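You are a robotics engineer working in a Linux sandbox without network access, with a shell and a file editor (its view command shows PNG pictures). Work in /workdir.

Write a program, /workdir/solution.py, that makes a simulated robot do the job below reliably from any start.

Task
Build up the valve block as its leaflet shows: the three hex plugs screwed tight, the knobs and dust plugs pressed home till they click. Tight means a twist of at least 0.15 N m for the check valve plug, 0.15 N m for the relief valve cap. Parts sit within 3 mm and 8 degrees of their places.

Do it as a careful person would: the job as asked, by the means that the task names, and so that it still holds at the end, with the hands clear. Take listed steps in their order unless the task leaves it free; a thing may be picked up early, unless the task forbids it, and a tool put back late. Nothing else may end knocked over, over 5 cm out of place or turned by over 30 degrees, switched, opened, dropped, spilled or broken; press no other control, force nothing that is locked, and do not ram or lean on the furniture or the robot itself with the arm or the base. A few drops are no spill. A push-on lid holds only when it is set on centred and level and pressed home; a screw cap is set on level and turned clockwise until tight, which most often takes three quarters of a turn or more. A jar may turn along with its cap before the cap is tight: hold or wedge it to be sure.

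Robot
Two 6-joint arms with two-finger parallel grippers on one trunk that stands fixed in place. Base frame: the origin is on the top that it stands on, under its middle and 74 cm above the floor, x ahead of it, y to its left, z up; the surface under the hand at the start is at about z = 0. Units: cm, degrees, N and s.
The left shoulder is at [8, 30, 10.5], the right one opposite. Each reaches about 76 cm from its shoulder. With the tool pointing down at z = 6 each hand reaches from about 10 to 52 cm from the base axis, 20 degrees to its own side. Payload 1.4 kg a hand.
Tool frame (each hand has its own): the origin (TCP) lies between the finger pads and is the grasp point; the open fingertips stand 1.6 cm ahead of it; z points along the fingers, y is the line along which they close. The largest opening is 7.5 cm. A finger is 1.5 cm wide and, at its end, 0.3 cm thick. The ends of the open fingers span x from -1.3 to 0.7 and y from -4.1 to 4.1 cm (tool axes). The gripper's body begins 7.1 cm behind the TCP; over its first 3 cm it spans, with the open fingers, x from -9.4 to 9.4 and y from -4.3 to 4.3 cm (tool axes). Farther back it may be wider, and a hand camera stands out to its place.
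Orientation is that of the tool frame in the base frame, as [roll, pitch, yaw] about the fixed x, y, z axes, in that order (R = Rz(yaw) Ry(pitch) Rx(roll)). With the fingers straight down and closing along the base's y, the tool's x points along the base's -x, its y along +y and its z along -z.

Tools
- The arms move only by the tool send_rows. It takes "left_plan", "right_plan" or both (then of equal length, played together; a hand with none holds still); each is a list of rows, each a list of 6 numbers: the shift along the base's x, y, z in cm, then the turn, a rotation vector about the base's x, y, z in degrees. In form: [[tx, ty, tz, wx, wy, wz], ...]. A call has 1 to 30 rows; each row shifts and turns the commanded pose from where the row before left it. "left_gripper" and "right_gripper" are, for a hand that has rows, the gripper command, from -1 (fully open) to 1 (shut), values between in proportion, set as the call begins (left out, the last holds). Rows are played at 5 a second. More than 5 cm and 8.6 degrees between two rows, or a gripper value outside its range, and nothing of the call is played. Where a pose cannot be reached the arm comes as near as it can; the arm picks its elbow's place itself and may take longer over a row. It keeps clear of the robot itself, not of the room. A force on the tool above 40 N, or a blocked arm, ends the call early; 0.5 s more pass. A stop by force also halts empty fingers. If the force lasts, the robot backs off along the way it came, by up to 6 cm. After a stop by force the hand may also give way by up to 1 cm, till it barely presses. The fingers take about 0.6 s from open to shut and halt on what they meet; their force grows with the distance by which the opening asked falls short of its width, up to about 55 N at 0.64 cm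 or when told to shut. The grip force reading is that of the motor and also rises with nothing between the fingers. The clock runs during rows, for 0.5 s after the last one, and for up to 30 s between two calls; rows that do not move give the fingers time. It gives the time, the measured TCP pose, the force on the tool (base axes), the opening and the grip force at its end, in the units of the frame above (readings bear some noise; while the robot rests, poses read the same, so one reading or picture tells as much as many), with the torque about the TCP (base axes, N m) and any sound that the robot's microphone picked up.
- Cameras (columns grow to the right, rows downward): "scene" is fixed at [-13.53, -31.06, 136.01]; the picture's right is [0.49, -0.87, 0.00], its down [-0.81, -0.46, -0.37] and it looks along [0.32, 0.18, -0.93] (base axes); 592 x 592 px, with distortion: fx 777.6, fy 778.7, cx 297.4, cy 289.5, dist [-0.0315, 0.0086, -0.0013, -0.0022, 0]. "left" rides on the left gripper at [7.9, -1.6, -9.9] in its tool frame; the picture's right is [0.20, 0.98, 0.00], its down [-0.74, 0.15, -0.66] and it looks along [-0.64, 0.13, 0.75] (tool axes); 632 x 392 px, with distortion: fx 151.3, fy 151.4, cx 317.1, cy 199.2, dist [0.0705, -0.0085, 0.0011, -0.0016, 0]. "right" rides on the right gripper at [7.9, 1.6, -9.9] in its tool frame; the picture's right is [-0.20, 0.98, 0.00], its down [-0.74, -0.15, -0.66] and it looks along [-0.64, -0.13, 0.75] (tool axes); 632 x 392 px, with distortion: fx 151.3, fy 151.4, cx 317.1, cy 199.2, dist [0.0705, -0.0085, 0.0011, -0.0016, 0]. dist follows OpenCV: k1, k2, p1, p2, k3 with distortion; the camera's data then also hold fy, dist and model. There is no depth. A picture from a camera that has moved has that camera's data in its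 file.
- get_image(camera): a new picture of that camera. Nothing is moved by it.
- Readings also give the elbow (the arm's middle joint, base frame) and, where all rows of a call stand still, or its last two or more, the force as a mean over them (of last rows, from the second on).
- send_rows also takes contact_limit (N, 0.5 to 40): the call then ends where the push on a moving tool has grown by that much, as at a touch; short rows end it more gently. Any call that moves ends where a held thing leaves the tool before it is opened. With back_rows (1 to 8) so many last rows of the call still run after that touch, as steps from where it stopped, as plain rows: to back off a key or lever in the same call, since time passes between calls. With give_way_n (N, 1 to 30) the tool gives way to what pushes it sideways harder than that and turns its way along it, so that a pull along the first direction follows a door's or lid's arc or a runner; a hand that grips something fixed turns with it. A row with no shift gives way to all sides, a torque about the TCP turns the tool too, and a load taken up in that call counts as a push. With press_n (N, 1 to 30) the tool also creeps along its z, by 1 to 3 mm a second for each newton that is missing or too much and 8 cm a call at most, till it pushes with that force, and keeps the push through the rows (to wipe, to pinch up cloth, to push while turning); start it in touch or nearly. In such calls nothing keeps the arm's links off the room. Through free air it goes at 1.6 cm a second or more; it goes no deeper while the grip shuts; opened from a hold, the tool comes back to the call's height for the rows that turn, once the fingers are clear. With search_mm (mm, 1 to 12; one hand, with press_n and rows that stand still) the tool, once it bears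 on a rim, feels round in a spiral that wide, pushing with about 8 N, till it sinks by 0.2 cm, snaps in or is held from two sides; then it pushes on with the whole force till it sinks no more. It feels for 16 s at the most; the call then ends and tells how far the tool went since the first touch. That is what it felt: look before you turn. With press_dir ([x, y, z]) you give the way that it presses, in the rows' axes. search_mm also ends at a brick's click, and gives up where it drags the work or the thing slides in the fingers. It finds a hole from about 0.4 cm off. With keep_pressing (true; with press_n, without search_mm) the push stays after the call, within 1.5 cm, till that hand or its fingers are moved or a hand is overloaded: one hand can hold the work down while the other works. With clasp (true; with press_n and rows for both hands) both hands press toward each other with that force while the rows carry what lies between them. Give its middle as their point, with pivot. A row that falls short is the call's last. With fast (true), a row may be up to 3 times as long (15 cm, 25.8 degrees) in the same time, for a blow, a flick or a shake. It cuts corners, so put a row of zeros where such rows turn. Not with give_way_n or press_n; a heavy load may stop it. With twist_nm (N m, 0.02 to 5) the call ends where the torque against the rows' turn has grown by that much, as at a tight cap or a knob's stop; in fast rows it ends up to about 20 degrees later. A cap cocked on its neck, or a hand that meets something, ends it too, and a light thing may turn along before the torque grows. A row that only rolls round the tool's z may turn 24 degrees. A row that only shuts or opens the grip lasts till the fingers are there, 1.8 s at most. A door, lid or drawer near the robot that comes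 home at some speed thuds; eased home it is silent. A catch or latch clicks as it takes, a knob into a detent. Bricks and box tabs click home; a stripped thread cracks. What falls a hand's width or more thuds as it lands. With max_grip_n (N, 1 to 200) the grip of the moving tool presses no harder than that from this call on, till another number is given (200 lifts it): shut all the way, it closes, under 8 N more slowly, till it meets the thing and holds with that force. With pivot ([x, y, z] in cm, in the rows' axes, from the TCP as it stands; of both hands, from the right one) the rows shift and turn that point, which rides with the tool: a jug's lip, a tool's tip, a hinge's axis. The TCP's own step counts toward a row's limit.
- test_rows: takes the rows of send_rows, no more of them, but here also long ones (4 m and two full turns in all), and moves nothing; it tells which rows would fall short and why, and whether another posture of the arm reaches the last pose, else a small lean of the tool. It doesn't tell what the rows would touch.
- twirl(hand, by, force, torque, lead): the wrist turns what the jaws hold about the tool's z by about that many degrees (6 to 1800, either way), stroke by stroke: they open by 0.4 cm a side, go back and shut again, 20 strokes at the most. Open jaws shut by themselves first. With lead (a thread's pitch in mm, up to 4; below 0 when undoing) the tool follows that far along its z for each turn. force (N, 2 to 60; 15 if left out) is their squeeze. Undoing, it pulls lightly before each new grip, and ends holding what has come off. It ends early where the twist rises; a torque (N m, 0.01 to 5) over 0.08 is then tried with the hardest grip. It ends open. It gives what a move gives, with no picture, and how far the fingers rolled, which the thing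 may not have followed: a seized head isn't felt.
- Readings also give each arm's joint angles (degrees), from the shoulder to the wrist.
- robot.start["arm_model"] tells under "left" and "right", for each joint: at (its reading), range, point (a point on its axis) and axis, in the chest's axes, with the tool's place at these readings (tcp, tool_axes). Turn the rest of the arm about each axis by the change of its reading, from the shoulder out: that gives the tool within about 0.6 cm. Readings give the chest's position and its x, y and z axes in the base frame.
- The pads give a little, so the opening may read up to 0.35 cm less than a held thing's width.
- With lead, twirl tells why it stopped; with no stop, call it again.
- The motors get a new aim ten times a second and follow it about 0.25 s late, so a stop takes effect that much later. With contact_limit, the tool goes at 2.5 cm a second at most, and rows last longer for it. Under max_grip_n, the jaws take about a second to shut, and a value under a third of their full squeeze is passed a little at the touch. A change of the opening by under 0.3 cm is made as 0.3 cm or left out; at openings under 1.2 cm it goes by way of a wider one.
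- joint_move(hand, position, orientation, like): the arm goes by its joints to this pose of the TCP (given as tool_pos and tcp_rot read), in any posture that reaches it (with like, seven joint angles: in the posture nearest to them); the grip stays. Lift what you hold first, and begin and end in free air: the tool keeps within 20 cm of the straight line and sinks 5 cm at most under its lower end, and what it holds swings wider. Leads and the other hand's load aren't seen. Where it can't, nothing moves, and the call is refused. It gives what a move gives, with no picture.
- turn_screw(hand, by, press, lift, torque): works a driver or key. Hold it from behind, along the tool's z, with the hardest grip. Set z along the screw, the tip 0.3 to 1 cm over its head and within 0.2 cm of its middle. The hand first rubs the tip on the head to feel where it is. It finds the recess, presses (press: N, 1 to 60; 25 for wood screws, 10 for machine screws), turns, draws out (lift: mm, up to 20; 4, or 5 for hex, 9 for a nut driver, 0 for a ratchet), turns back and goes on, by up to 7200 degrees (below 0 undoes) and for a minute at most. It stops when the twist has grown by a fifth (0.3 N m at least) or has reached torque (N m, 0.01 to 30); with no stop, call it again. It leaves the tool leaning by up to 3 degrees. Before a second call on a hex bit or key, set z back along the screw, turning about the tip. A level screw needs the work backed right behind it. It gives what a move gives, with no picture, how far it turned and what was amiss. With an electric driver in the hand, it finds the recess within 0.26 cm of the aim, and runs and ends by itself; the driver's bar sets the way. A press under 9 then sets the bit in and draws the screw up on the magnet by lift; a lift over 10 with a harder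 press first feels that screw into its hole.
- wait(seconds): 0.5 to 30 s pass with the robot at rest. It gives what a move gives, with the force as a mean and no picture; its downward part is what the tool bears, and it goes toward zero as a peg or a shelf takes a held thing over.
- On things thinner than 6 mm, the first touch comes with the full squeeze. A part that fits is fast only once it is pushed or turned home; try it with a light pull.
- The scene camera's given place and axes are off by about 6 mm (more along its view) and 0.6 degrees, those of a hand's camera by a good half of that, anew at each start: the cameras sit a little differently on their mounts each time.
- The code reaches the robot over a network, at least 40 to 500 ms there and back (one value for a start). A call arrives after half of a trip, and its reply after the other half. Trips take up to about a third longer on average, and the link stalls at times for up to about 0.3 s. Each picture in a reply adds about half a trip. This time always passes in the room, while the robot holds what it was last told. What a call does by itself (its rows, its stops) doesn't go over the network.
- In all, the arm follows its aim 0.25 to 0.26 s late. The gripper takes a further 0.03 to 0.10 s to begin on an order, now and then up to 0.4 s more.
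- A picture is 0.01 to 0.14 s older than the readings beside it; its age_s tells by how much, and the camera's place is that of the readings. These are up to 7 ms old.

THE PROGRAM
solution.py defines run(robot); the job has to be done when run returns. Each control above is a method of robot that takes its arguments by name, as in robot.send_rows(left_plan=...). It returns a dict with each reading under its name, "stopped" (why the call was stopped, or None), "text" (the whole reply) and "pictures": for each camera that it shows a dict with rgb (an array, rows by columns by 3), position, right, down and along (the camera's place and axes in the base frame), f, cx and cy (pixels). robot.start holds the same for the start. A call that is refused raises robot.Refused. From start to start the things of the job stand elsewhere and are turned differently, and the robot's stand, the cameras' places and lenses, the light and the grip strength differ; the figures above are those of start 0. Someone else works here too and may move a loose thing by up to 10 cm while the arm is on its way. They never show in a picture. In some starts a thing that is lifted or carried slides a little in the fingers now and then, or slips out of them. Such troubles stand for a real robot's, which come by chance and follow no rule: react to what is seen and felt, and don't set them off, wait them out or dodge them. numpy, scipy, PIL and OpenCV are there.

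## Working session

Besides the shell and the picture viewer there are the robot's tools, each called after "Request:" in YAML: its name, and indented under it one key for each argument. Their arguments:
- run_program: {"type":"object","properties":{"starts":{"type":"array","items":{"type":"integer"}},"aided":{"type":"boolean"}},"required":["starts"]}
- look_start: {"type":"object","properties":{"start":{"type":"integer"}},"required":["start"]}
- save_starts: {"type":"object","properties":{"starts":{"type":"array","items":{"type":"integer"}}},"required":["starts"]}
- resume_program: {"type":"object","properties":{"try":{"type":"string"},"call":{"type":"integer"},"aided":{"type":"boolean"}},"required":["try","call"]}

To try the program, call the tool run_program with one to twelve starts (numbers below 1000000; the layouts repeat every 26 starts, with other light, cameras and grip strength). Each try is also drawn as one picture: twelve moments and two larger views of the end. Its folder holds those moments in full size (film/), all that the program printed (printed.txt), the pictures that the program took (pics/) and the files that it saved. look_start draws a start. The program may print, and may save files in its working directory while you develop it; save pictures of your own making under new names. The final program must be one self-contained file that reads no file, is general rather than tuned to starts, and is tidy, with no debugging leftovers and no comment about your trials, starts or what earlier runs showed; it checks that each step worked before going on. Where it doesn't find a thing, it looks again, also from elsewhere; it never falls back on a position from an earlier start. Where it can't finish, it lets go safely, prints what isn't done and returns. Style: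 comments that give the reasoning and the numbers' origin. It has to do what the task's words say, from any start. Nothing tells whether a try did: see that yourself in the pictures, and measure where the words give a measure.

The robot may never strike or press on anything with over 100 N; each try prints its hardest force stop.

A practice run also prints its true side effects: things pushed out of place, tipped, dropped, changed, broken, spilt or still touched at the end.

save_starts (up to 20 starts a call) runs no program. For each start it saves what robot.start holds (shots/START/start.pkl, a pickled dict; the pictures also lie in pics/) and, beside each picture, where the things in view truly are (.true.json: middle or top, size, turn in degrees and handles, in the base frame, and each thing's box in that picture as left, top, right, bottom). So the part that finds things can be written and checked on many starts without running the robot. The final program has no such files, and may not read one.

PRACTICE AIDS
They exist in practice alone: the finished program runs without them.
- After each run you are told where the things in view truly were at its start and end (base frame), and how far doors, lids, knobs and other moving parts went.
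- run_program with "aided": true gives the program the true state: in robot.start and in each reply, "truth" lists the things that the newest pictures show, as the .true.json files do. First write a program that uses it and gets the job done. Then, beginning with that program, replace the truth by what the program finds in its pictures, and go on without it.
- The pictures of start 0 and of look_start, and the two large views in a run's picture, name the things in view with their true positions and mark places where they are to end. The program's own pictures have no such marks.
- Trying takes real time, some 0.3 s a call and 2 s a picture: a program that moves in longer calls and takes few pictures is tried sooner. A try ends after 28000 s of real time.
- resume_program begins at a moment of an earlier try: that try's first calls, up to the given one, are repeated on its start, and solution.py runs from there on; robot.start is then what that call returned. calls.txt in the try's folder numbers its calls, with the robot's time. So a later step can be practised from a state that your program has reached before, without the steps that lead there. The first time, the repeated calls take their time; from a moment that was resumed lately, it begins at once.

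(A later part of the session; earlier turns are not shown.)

```bash
cd /workdir; ls; ls src dev; wc -l src/*; cat src/10_base.py src/20_arm.py
```

```text
build.sh
dev
pics
res.sh
runs
shots
solution.py
src
src_v1
start0
tools_truth.py
v
dev:
_all.py
a.py
b1.pkl
b1.py
b2.pkl
b2.py
b3.py
c1.pkl
c1.py
c2.py
c3.py
c4.py
c5.py
calls.py
cam.py
d1.py
e1.py
e10.py
e11.py
e12.py
e2.py
e3.py
e4.py
e5.py
e6.py
e7.py
e8.py
e9.py
ed.py
ev.py
exp1.py
exp2.py
exp3.py
exp4.py
f1.py
f2.py
f3.pkl
f3.py
fake.py
fe.py
g1.py
g2.py
g3.py
g4.py
g5.py
harness.py
hs.py
job.py
kin.py
kn.py
l1.py
lib.py
lines.py
lint.py
m1.py
mem.sh
mini.py
moved.py
mv.py
n.sh
p1.py
p2.py
pp.py
recal.py
ring.py
rs.py
rt.py
sc.npy
sc.py
sc2.py
sc3.py
sc4.py
sc5.py
selfc.py
st.py
stand.py
sum.py
t1.py
tr.py
tr2.py
tt.py
util.py
ws.py
x.py
zoom.py

src:
10_base.py
20_arm.py
30_block.py
40_parts.py
50_room.py
55_find.py
60_look.py
70_handle.py
80_job.py
   124 src/10_base.py
   436 src/20_arm.py
   299 src/30_block.py
   344 src/40_parts.py
   183 src/50_room.py
   383 src/55_find.py
   233 src/60_look.py
   424 src/70_handle.py
   351 src/80_job.py
  2777 total
"""Builds up the valve block in the order of its leaflet.

Units are cm, degrees and N. A pose is a position and a rotation matrix in the base frame.
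"""
import copy
import re
from collections import namedtuple
from contextlib import suppress
from itertools import product

import cv2
import numpy as np
from scipy.ndimage import map_coordinates
from scipy.optimize import least_squares, linear_sum_assignment
from scipy.sparse.csgraph import dijkstra
from scipy.spatial.transform import Rotation

UP = np.array([0.0, 0.0, 1.0])
DOWN = np.diag([-1.0, 1.0, -1.0])  # fingers straight down, closing along the base's y


class Trouble(Exception):
    """A step did not work; the caller may look again and try anew."""


class Dropped(Trouble):
    """A held part has left the fingers."""


def turn(vector):
    """Rotation matrices of rotation vectors in degrees (any leading shape)."""
    vector = np.asarray(vector, float)
    flat = Rotation.from_rotvec(vector.reshape(-1, 3), degrees=True).as_matrix()
    return flat.reshape(vector.shape[:-1] + (3, 3))


def turn_of(matrix):
    """Rotation vectors in degrees of rotation matrices (any leading shape)."""
    flat = Rotation.from_matrix(matrix.reshape(-1, 3, 3)).as_rotvec(degrees=True)
    return flat.reshape(matrix.shape[:-2] + (3,))


def norm(vector):
    return np.linalg.norm(vector, axis=-1)


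def unit(vector):
    return vector / (norm(vector)[..., None] + 1e-12)


def apply(matrix, vector):
    return (matrix @ np.asarray(vector, float)[..., None])[..., 0]


def transposed(matrix):
    return np.swapaxes(matrix, -1, -2)


def circle(count):
    angle = np.arange(count) * 2 * np.pi / count
    return np.c_[np.cos(angle), np.sin(angle), np.zeros(count)]


def sample(image, pixels):
    return map_coordinates(image, [pixels[..., 1], pixels[..., 0]], order=1, mode="nearest")


class View:
    """A picture with its lens and its camera's pose."""

    # The hand lens's polynomial folds back beyond this squared radius, which is just
    # outside the picture's corners.
    FOLD = 6.5

    def __init__(self, picture):
        self.rgb = np.ascontiguousarray(picture["rgb"])
        self.eye = np.array(picture["position"], float)
        axes = np.array([picture["right"], picture["down"], picture["along"]], float).T
        self.axes = Rotation.from_matrix(axes).as_matrix()
        self.focal = np.array([picture["f"], picture.get("fy", picture["f"])], float)
        self.centre = np.array([picture["cx"], picture["cy"]], float)
        self.lens = np.array(picture.get("dist", np.zeros(5)), float)
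        self.size = np.array(self.rgb.shape[1::-1])
        self.up = UP
        self.cache = {}

    def moved(self, step, pivot):
        """The same picture with the camera shifted by step[:3] and turned by step[3:]."""
        other, spin = copy.copy(self), turn(step[3:])
        other.axes = spin @ self.axes
        other.eye = pivot + spin @ (self.eye - pivot) + step[:3]
        return other

    def _bend(self, x, y):
        k1, k2, p1, p2, k3 = self.lens
        r2 = np.minimum(x * x + y * y, self.FOLD)
        gain = 1 + r2 * (k1 + r2 * (k2 + r2 * k3))
        x, y = np.clip(x, -3, 3), np.clip(y, -3, 3)
        return gain, 2 * p1 * x * y + p2 * (r2 + 2 * x * x), p1 * (r2 + 2 * y * y) + 2 * p2 * x * y

    def pixel(self, points):
        local = (np.asarray(points, float) - self.eye) @ self.axes
        depth = np.maximum(local[..., 2], 0.05)
        x, y = local[..., 0] / depth, local[..., 1] / depth
        gain, dx, dy = self._bend(x, y)
        return np.stack([x * gain + dx, y * gain + dy], -1) * self.focal + self.centre

    def ray(self, pixels):
        bent = (np.asarray(pixels, float) - self.centre) / self.focal
        x, y = bent[..., 0], bent[..., 1]
        for _ in range(10):
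            gain, dx, dy = self._bend(x, y)
            x, y = (bent[..., 0] - dx) / gain, (bent[..., 1] - dy) / gain
        return unit(np.stack([x, y, np.ones_like(x)], -1) @ self.axes.T)

    def ground(self, pixels, height):
        """Where the pixels' rays meet the level plane at that height."""
        ray = self.ray(pixels)
        return self.eye + ray * ((height - self.eye[2]) / np.minimum(ray[..., 2], -1e-3))[..., None]

    def holds(self, points, border=4):
        pixels = self.pixel(points)
        ahead = (np.asarray(points) - self.eye) @ self.axes[:, 2] > 1
        return ahead & ((pixels >= border) & (pixels < self.size - 1 - border)).all(-1)
# ---------------------------------------------------------------------------------------------
# The hand and the arm
# ---------------------------------------------------------------------------------------------

TIP = 1.6  # the fingertips stand this far ahead of the TCP
WIDE = 7.5  # the largest opening
# A finger's shape, measured in pictures of the hand: tool z, back edge x, thickness.
# Its front edge is straight.
FINGER = np.array([
    [1.6, -0.45, 0.21], [0.5, -1.35, 0.39], [-0.5, -2.22, 0.53], [-1.5, -3.09, 0.74],
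    [-3.0, -4.5, 1.34], [-4.3, -6.4, 1.84], [-5.5, -9.4, 2.6], [-7.0, -9.4, 2.8]])
FRONT = 0.66


def finger_at(z):
    """Back edge and thickness of a finger at that tool z."""
    return (np.interp(-z, -FINGER[:, 0], FINGER[:, 1]), np.interp(-z, -FINGER[:, 0], FINGER[:, 2]))


def fingertips(opening):
    """The corners with which the fingertips touch, in the tool frame."""
    return np.array([[x, sign * (opening / 2 + 0.1), TIP + 0.15]
                     for x in (FRONT, FINGER[0, 1]) for sign in (-1, 1)])


def hand_balls(opening, side):
    """Balls (x, y, z, radius) that fill the hand, in the tool frame.

    The fingertips touch 0.15 cm before they seem to. Away from them the balls are padded, as
    the hand's lean is known less well there.
    """
    balls = []
    for z in (TIP, 1.1, 0.4, -0.3, -1.1, -2.0, -3.0, -4.2, -5.6):
        back, thick = finger_at(z)
        radius = max(thick / 2, 0.15)
        count = int(np.clip((FRONT - back) / (0.5 + radius), 2, 5)) + 1
        for x in np.linspace(FRONT - radius, back + radius, count):
            for sign in (-1, 1):
                balls.append([x, sign * (opening / 2 + radius), z, radius + 0.04 * (TIP - z)])
    balls += [[x, y, -8.0, 1.7] for x in (-0.4, -3.0, -5.8, -8.4) for y in (-3.5, 0, 3.5)]
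    balls += [[-4.4, 0, -11.5, 3.5], [-4.4, 0, -15.0, 3.5], [-8.0, 0, -9.8, 2.2]]
    balls += [[7.9, -1.6 * side, -10.5, 2.1], [4.8, -1.1 * side, -11.2, 1.2],
              [2.0, -0.6 * side, -11.4, 1.2]]  # the camera and its stalk
    return np.array(balls)


class Arm:
    """One arm: its kinematics, and moves that make up for its soft, sticky joints.

    Joint angles here are the true ones: the motors' readings plus offsets found by camera.
    """

    # A link comes to rest this far short of its command (degrees, measured on free moves).
    # Most of that is friction, which the motor's reading shows; the backlash it does not show.
    PLAY = np.array([0.45, 0.85, 0.97, 0.68, 0.73, 0.62])
    LEADS = np.array([PLAY, -PLAY])  # what commands add to rising and to falling angles
    BACKLASH = np.array([0.14, 0.01, 0.04, 0.04, 0.1, 0.06])
    STIFFNESS = np.array([80.0, 80, 80, 10, 10, 10])  # N m a radian, from torque and trail
    FRICTION = 7.5  # N: the most that the force reads in free air; of that, 2.5 N are upward
    LEVER = 15.0  # cm that weigh as much as a radian in the inverse kinematics

    def __init__(self, robot, hand):
        self.robot, self.hand = robot, hand
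        self.side = 1 if hand == "left" else -1
        model = robot.start["arm_model"][hand]
        self.used = [i for i, (low, high) in enumerate(model["range"]) if high > low]
        chest = np.array(robot.start["chest position"])
        self.rest = np.array(model["at"])[self.used]
        self.limits = np.array(model["range"])[self.used]
        self.points = np.array(model["point"])[self.used] + chest
        self.spindles = unit(np.array(model["axis"])[self.used])
        self.crosses = np.array([np.cross(np.eye(3), axis) for axis in self.spindles])
        self.rest_point = np.array(model["tcp"]) + chest
        self.rest_axes = Rotation.from_matrix(np.array(model["tool_axes"]).T).as_matrix()
        self.base = self.points[0] * [1, 1, 0]
        # In this posture the arm is folded over its own foot, out of the other's way.
        self.home = np.array([-18.0 * self.side - 12, -25, 100, 84, 90, 0])
        self.offsets = np.zeros(6)
        self.shift = np.zeros(3)  # of the whole arm, in the base frame
        self.local = np.zeros(3)  # the part of that shift which holds only where the hand is now
        self.mount = np.zeros(6)  # the camera's shift and turn off its nominal mount
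        self.motors = self.rest.copy()
        self.load, self.held_width = None, 0.0  # the part in the fingers, posed in the tool frame
        self.heard = ""
        self.orders = {}  # what the next call is to set
        self.snags = []  # postures in which something unforeseen has held it up
        self.read(robot.start)
        self.command = self.raw.copy()  # the commanded pose, as joint angles
        self.leads = self.LEADS.copy()
        self.lens = View(robot.start["pictures"][hand])
        self.given_axes = self.read_axes.T @ self.lens.axes
        # The mount as the robot's description gives it.
        self.nominal_eye = np.array([7.9, -1.62 * self.side, -9.91])

    # -- kinematics

    def chain(self, joints):
        """The TCP's pose and each joint's point and axis, for any stack of joint angles."""
        angle = np.radians(np.asarray(joints, float) - self.rest)[..., None, None]
        spin = np.broadcast_to(np.eye(3), angle.shape[:-3] + (3, 3))
        shift = np.broadcast_to(self.shift, angle.shape[:-3] + (3,))
        points, axes = [], []
        for i, (point, cross) in enumerate(zip(self.points, self.crosses)):
            points.append(spin @ point + shift)
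            axes.append(spin @ self.spindles[i])
            part = angle[..., i, :, :]
            spin = spin @ (np.eye(3) + np.sin(part) * cross + (1 - np.cos(part)) * (cross @ cross))
            shift = points[-1] - spin @ point
        return (spin @ self.rest_point + shift, spin @ self.rest_axes,
                np.stack(points, -2), np.stack(axes, -2))

    def pose(self, joints=None):
        return self.chain(self.joints if joints is None else joints)[:2]

    @property
    def joints(self):
        return self.motors + self.offsets

    def solve(self, point, axes, seed=None, margin=2.5, rounds=14):
        """Joint angles for poses (any stack), and whether each pose is reached.

        The margin to the joints' ends leaves room for the play that commands add.
        """
        point, axes = np.asarray(point, float), np.asarray(axes, float)
        shape = np.broadcast_shapes(point.shape[:-1], axes.shape[:-2])
        low, high = self.limits.T + self.offsets + np.array([[margin], [-margin]])
        if seed is None:
            seed = self._seed(np.broadcast_to(point, shape + (3,)), axes)
        joints = np.broadcast_to(seed, shape + (6,)).copy()
        for count in range(rounds + 1):
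            now, now_axes, points, spindles = self.chain(joints)
            twist = np.radians(turn_of(axes @ transposed(now_axes))) * self.LEVER
            error = np.concatenate([point - now, twist], -1)
            if count == rounds or norm(error).max() < 0.002:
                break
            rows = np.concatenate([np.cross(spindles, now[..., None, :] - points),
                                   spindles * self.LEVER], -1)
            step = np.degrees(np.linalg.solve(rows @ transposed(rows) + 0.2 * np.eye(6),
                                              rows @ error[..., None])[..., 0])
            step *= np.minimum(1, 30 / (np.abs(step).max(-1, keepdims=True) + 1e-9))
            joints = np.clip(joints + step, low, high)
        return joints, norm(error) < 0.03

    def _seed(self, point, axes):
        """The rest posture, swung toward the wrist's place and rolled to the wanted heading."""
        wrist = point + apply(axes, self.rest_axes.T @ (self.points[4] * [0, 0, 1]
                              + self.points[5] * [1, 1, 0] - self.rest_point)) - self.base
        swing = np.degrees(np.arctan2(wrist[..., 1], wrist[..., 0]))
        change = axes @ self.rest_axes.T
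        heading = np.degrees(np.arctan2(change[..., 1, 0] - change[..., 0, 1],
                                        change[..., 0, 0] + change[..., 1, 1]))
        seed = np.broadcast_to(self.rest, swing.shape + (6,)).copy()
        seed[..., 0] += swing * np.sign(self.spindles[0, 2])
        seed[..., 5] += ((heading - swing + 180) % 360 - 180) * np.sign(self.spindles[5, 2])
        return seed

    def balls(self, joints, opening, load=None):
        """Centres and radii of balls that fill the hand, its load, the wrist and the forearm."""
        point, axes, points, _ = self.chain(joints)
        local = hand_balls(opening, self.side)
        if load is not None:
            local = np.vstack([local, load.balls()])
        centres = point[..., None, :] + local[:, :3] @ transposed(axes)
        elbow, wrist = points[..., 2, :], points[..., 3, :]
        links = np.stack([points[..., 4, :], wrist, (2 * wrist + elbow) / 3,
                          (wrist + 2 * elbow) / 3, elbow], -2)
        return np.concatenate([centres, links], -2), np.r_[local[:, 3], 4.5, 5.5, 4.0, 4.0, 5.5]

    def own_gap(self, joints):
        """How far the hand is from where the robot stops it short of its own body.

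        The robot's padded shapes, as fitted to the answers of test_rows; good to 0.7 cm.
        """
        point, axes, points, _ = self.chain(joints)
        balls = np.array([[8.5, -2.0 * self.side, -12.0, 2.8], [-9.0, 0, -17.5, 2.5]] + [
            [x, sign * y, z, radius] for sign in (-1, 1) for x, y, z, radius in (
                (-0.6, 5.2, -6.1, 2.9), (-7.2, 4.5, -6.1, 3.5), (-0.4, 3.6, -0.7, 2.8))])
        centres = point[..., None, :] + balls[:, :3] @ transposed(axes)
        gaps = []
        rods = [(points[..., 1, None, :], points[..., 2, None, :], 3.5),
                (np.array([-0.6, 0, 0]), np.array([-0.6, 0, 4.7]), 4.3)]
        for base in (self.base, self.base * [1, -1, 1]):
            rods.append((base + [0, -7, 4.2], base + [0, 7, 4.2], 3.1))
        for start, end, radius in rods:
            share = ((centres - start) * (end - start)).sum(-1) / norm(end - start) ** 2
            nearest = start + np.clip(share, 0, 1)[..., None] * (end - start)
            gaps.append((norm(centres - nearest) - radius - balls[:, 3]).min(-1))
        return np.min(gaps, axis=0)

    @property
    def folded(self):
        return np.abs(self.joints - self.home).max() < 6

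    def bulk(self, joints=None):
        """A few big balls round the whole arm, for the other arm to avoid."""
        point, axes, points, _ = self.chain(self.joints if joints is None else joints)
        hand = point + np.array([[-1, 0, -2], [-5, 0, -7], [-4.4, 0, -14], [7, 0, -10.5]]) @ axes.T
        share = np.linspace(0, 1, 6)[:, None]
        links = [points[i] + share * (points[i + 1] - points[i]) for i in (1, 2)]
        foot = self.base + [[0, 0, 1], [0, 0, 5]]
        return np.vstack([hand, foot] + links), np.r_[5.5, 6.5, 5, 3, np.full(14, 5.0)]

    # -- readings and pictures

    def read(self, reply):
        self.reply = reply
        self.width = reply[self.hand + "_width"]
        self.force = np.array(reply[self.hand + "_wrist_force"])
        self.heard += reply.get("heard") or ""
        self.read_axes = Rotation.from_euler("xyz", reply[self.hand + "_tcp_rot"],
                                             degrees=True).as_matrix()
        # The TCP's reading has finer digits than the joints' readings.
        seed = np.array(reply[self.hand + "_joint angles"])[self.used]
        self.raw = self.solve(reply[self.hand + "_tool_pos"] + self.shift, self.read_axes, seed,
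                              margin=-20, rounds=3)[0]
        self.motors = np.clip(self.motors, self.raw - self.BACKLASH, self.raw + self.BACKLASH)

    def correct(self, error):
        """Takes in that the hand is really that far from where it was thought to be."""
        self.shift, self.local = self.shift + error, self.local + error

    def camera(self, joints, mount=None):
        """The hand camera's pose at these joint angles."""
        mount = self.mount if mount is None else mount
        point, axes = self.pose(joints)
        eye = self.nominal_eye + self.given_axes @ mount[:3]
        return point + axes @ eye, axes @ self.given_axes @ turn(mount[3:])

    def view_from(self, joints):
        """A view without a picture, to work out what the camera would see from there."""
        view = copy.copy(self.lens)
        view.eye, view.axes = self.camera(joints)
        return view

    def in_tool(self, view, mount=None):
        """The same picture with the camera posed in the tool frame."""
        mount = self.mount if mount is None else mount
        local = copy.copy(view)
        local.eye = self.nominal_eye + self.given_axes @ mount[:3]
        local.axes = self.given_axes @ turn(mount[3:])
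        local.up = self.pose()[1][2]
        return local

    def picture(self):
        view = View(self.robot.get_image(camera=self.hand)["pictures"][self.hand])
        # The wrist creeps on after a move; the picture's own axes tell how far.
        _, axes, _, spindles = self.chain(self.raw)
        creep = turn_of(view.axes @ (axes @ self.given_axes).T)
        self.raw[3:] += np.linalg.lstsq(spindles[3:].T, creep, rcond=0.05)[0]
        self.motors = np.clip(self.motors, self.raw - self.BACKLASH, self.raw + self.BACKLASH)
        view.arm, view.motors, view.opening = self, self.motors.copy(), self.width
        view.eye, view.axes = self.camera(self.joints)
        return view

    # -- moves

    def send(self, rows, opening=None, **options):
        if opening is not None:
            options[self.hand + "_gripper"] = float(np.clip(1 - 2 * opening / WIDE, -1, 1))
        options[self.hand + "_plan"] = [[round(float(v), 4) for v in row] for row in rows]
        try:
            self.read(self.robot.send_rows(**options, **self.orders))
            self.orders = {}
        except self.robot.Refused as refusal:
            raise Trouble(f"the robot refused a move: {refusal}") from refusal
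        if self.reply["stopped"]:  # the robot then takes the measured pose as its command
            self.command = self.raw.copy()
        if self.load is not None and ("left the tool" in (self.reply["stopped"] or "")
                                      or self.width < 0.4 * self.held_width):
            raise Dropped(f"the {self.load.kind.name} has left the fingers")
        return self.reply

    def hold(self, rows, opening=None):
        self.send(np.zeros((rows, 6)), opening)

    def shut(self, squeeze, opening=0.0):
        self.orders = dict(max_grip_n=squeeze)
        self.hold(7, opening)

    def let_go(self, opening):
        """Opens the fingers. Rubber would spring out of a firm grip, so that is eased first."""
        eased = self.load is not None and self.load.kind in RINGS
        self.load = None
        if eased:
            self.shut(2)
        self.hold(4, opening)
        self.orders = dict(max_grip_n=200)  # lifts the limit, but only once the fingers are off

    def rows_through(self, commands):
        """Rows that lead from the commanded pose through these commanded joint angles."""
        points, axes = self.pose(np.vstack([self.command, commands]))
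        return np.c_[np.diff(points, axis=0), turn_of(axes[1:] @ transposed(axes[:-1]))]

    def follow(self, path, speed=20.0, rest=2, opening=None, free=True, **options):
        """Goes through these joint angles at up to that speed (cm/s).

        Each joint is commanded past its goal by its lead, the way it is going. A free move,
        which is to touch nothing, shows what the leads are in that posture. Tells whether the
        hand got there.
        """
        path, commands = np.vstack([self.joints, path]), [self.command]
        if np.abs(path[-1] - path[0]).max() > 8:  # what was learnt here says little about there
            self.leads = 0.4 * self.leads + 0.6 * self.LEADS
        for start, goal in zip(path, path[1:]):
            heading = np.sign(goal - start) * (np.abs(goal - start) > 0.04)
            lead = np.choose(heading.astype(int), [self.leads.mean(0), *self.leads], mode="wrap")
            count = self.row_count(start, goal, min(speed / 5, 3.6), 6.0)
            aims = np.clip(np.linspace(start, goal, count + 1)[1:] - self.offsets + lead,
                           *(self.limits.T + [[0.3], [-0.3]]))
            count = self.row_count(commands[-1], aims[0], 4.8, 8.4)  # a row's limits: 5 and 8.6
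            commands += [*np.linspace(commands[-1], aims[0], count + 1)[1:], *aims[1:]]
        commands, short = commands[1:] + commands[-1:] * rest, False
        while commands and not short:
            batch, commands = commands[:30], commands[30:]
            rows, self.command = self.rows_through(batch), batch[-1]
            if self.send(rows, opening, **options)["stopped"]:
                return False
            short = "out of reach" in self.reply["text"]
        if short or free and norm(self.force) > self.FRICTION:
            return norm(self.pose()[0] - self.pose(goal)[0]) < 0.5
        if free and rest >= 3:
            self.learn(heading, heading * (self.joints - start) > 0.03)
        return True

    def row_count(self, start, goal, shift, swing):
        """How many rows of at most that shift and swing lead from one posture to another."""
        points, axes = self.pose(np.linspace(start, goal, 9))
        return 1 + int(8 * max(norm(np.diff(points, axis=0)).max() / shift,
                               norm(turn_of(axes[1:] @ transposed(axes[:-1]))).max() / swing))

    def learn(self, heading, moved):
        """Takes how far the joints trail now as their leads; one that stuck needs more."""
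        trail = self.command - self.motors
        for leads, sign in zip(self.leads, (1, -1)):
            leads += (heading == sign) * np.where(moved, 0.7 * (trail - leads), 0.12 * sign)
        # The dead band cannot be much narrower or wider than it usually is, nor far off.
        excess = self.leads[0] - self.leads[1]
        excess -= np.clip(excess, 1.2 * self.PLAY, 3.2 * self.PLAY)
        self.leads += excess * [-1 * (heading < 0), 1 * (heading > 0)]
        self.leads = np.clip(self.leads, self.LEADS - 1.3, self.LEADS + 1.3)

    def line(self, point, axes, seed=None):
        """Joint angles along the straight way to a pose, or None where it leaves the reach."""
        seed = self.joints if seed is None else seed
        start, start_axes = self.pose(seed)
        swing = turn_of(axes @ start_axes.T)
        count = int(max(norm(point - start) / 1.5, norm(swing) / 10)) + 1
        share = np.arange(1, count + 1)[:, None] / count
        path, reached = self.solve(start + share * (point - start),
                                   turn(share * swing) @ start_axes, seed, margin=0.8)
        return path if reached.all() else None

    def slide(self, point, axes, **options):
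        path = self.line(point, axes)
        if path is None:
            raise Trouble("the pose is out of reach")
        return self.follow(path, **options)

    def miss(self, point, axes, spot):
        """How far a spot of the tool is from where that pose puts it, and the angle left."""
        now, now_axes = self.pose()
        return point + axes @ spot - now - now_axes @ spot, norm(turn_of(axes @ now_axes.T))

    def rise(self, height):
        """Goes up by that much along the fingers' faces, or as far as the reach allows."""
        point, axes = self.pose()
        way = unit(UP - axes[2, 1] * axes[:, 1])
        for share in (1, 0.7, 0.4):
            path = self.line(point + share * height * way, axes)
            if path is not None:
                return self.follow(path, speed=6.0, rest=2, free=False)
        return False

    def feel(self, step, depth, firm=False):
        """Goes down by steps till something bears the tool; gives the pose at that touch.

        Friction can feign a light touch, so a firm one has to last through one more step.
        """
        (point, axes), touch = self.pose(), None
        for drop in np.arange(step, depth + 1.2, step):
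            before = self.pose()[0][2]
            if touch is None and before < point[2] - depth:
                break
            self.slide(point - drop * UP, axes, speed=3.0, rest=2, free=False)
            stuck = before - self.pose()[0][2] < 0.4 * step
            if self.force[2] <= (3.5 if stuck else self.FRICTION):
                touch = None
            elif firm and touch is None and self.force[2] < 9:
                touch = self.pose()
            else:
                return touch or self.pose()
        return touch

    def push(self, joints, force):
        """Presses straight down from that posture, by bending each joint for its own share."""
        point, _, points, spindles = self.chain(joints)
        torques = np.cross(spindles, point - points) @ (-force * UP) / 100
        return self.follow([joints + np.degrees(torques / self.STIFFNESS)], speed=3.0, free=False)

    def settle(self, point, axes, within=0.07, spot=(0, 0, TIP), height=0.25):
        """Brings a spot of the tool onto the vertical through where that pose puts it.

        The last tenths of a millimetre are made with the wrist alone, whose lever is short.
        """
        spot = np.asarray(spot, float)
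        for _ in range(6):
            off, angle = self.miss(point, axes, spot)
            if norm(off[:2]) > 0.35 or abs(off[2]) > height or angle > 2:
                moved = self.slide(point, axes, speed=5.0, rest=3)
            elif norm(off[:2]) > within:
                now, now_axes, points, spindles = self.chain(self.joints)
                ease = np.array([0.25, 0.05, 0.05, 1.0, 1.0, 0.3])
                pull = np.cross(spindles, now + now_axes @ spot - points)[:, :2].T * ease
                step = np.degrees(ease * (np.linalg.pinv(pull) @ off[:2]))
                moved = self.follow([self.joints + step], rest=3)
            else:
                return True
            if not moved:
                break
        return False

    def can_reach(self, path):
        """Whether the robot lets the hand pass these postures, with room for corrections.

        It knows best where it would meet its own body, so it is asked wherever that is near.
        """
        path = np.asarray(path)
        if self.own_gap(path).min() > 2.2:
            return True
        point, axes = self.pose(path[-1])
        around = self.solve(point + 0.6 * circle(4) - 0.6 * UP, axes, path[-1], margin=0)[0]
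        way_there = np.linspace(self.joints, path[0], 6)[1:-1]
        rows = self.rows_through(np.vstack([way_there, path, around]) - self.offsets)
        text = self.robot.test_rows(**{self.hand + "_plan": rows.round(3).tolist()})["text"]
        short = re.findall(r"\d+", text.split("(")[0]) if "fall short" in text else []
        return all(int(row) <= len(way_there) for row in short)
```

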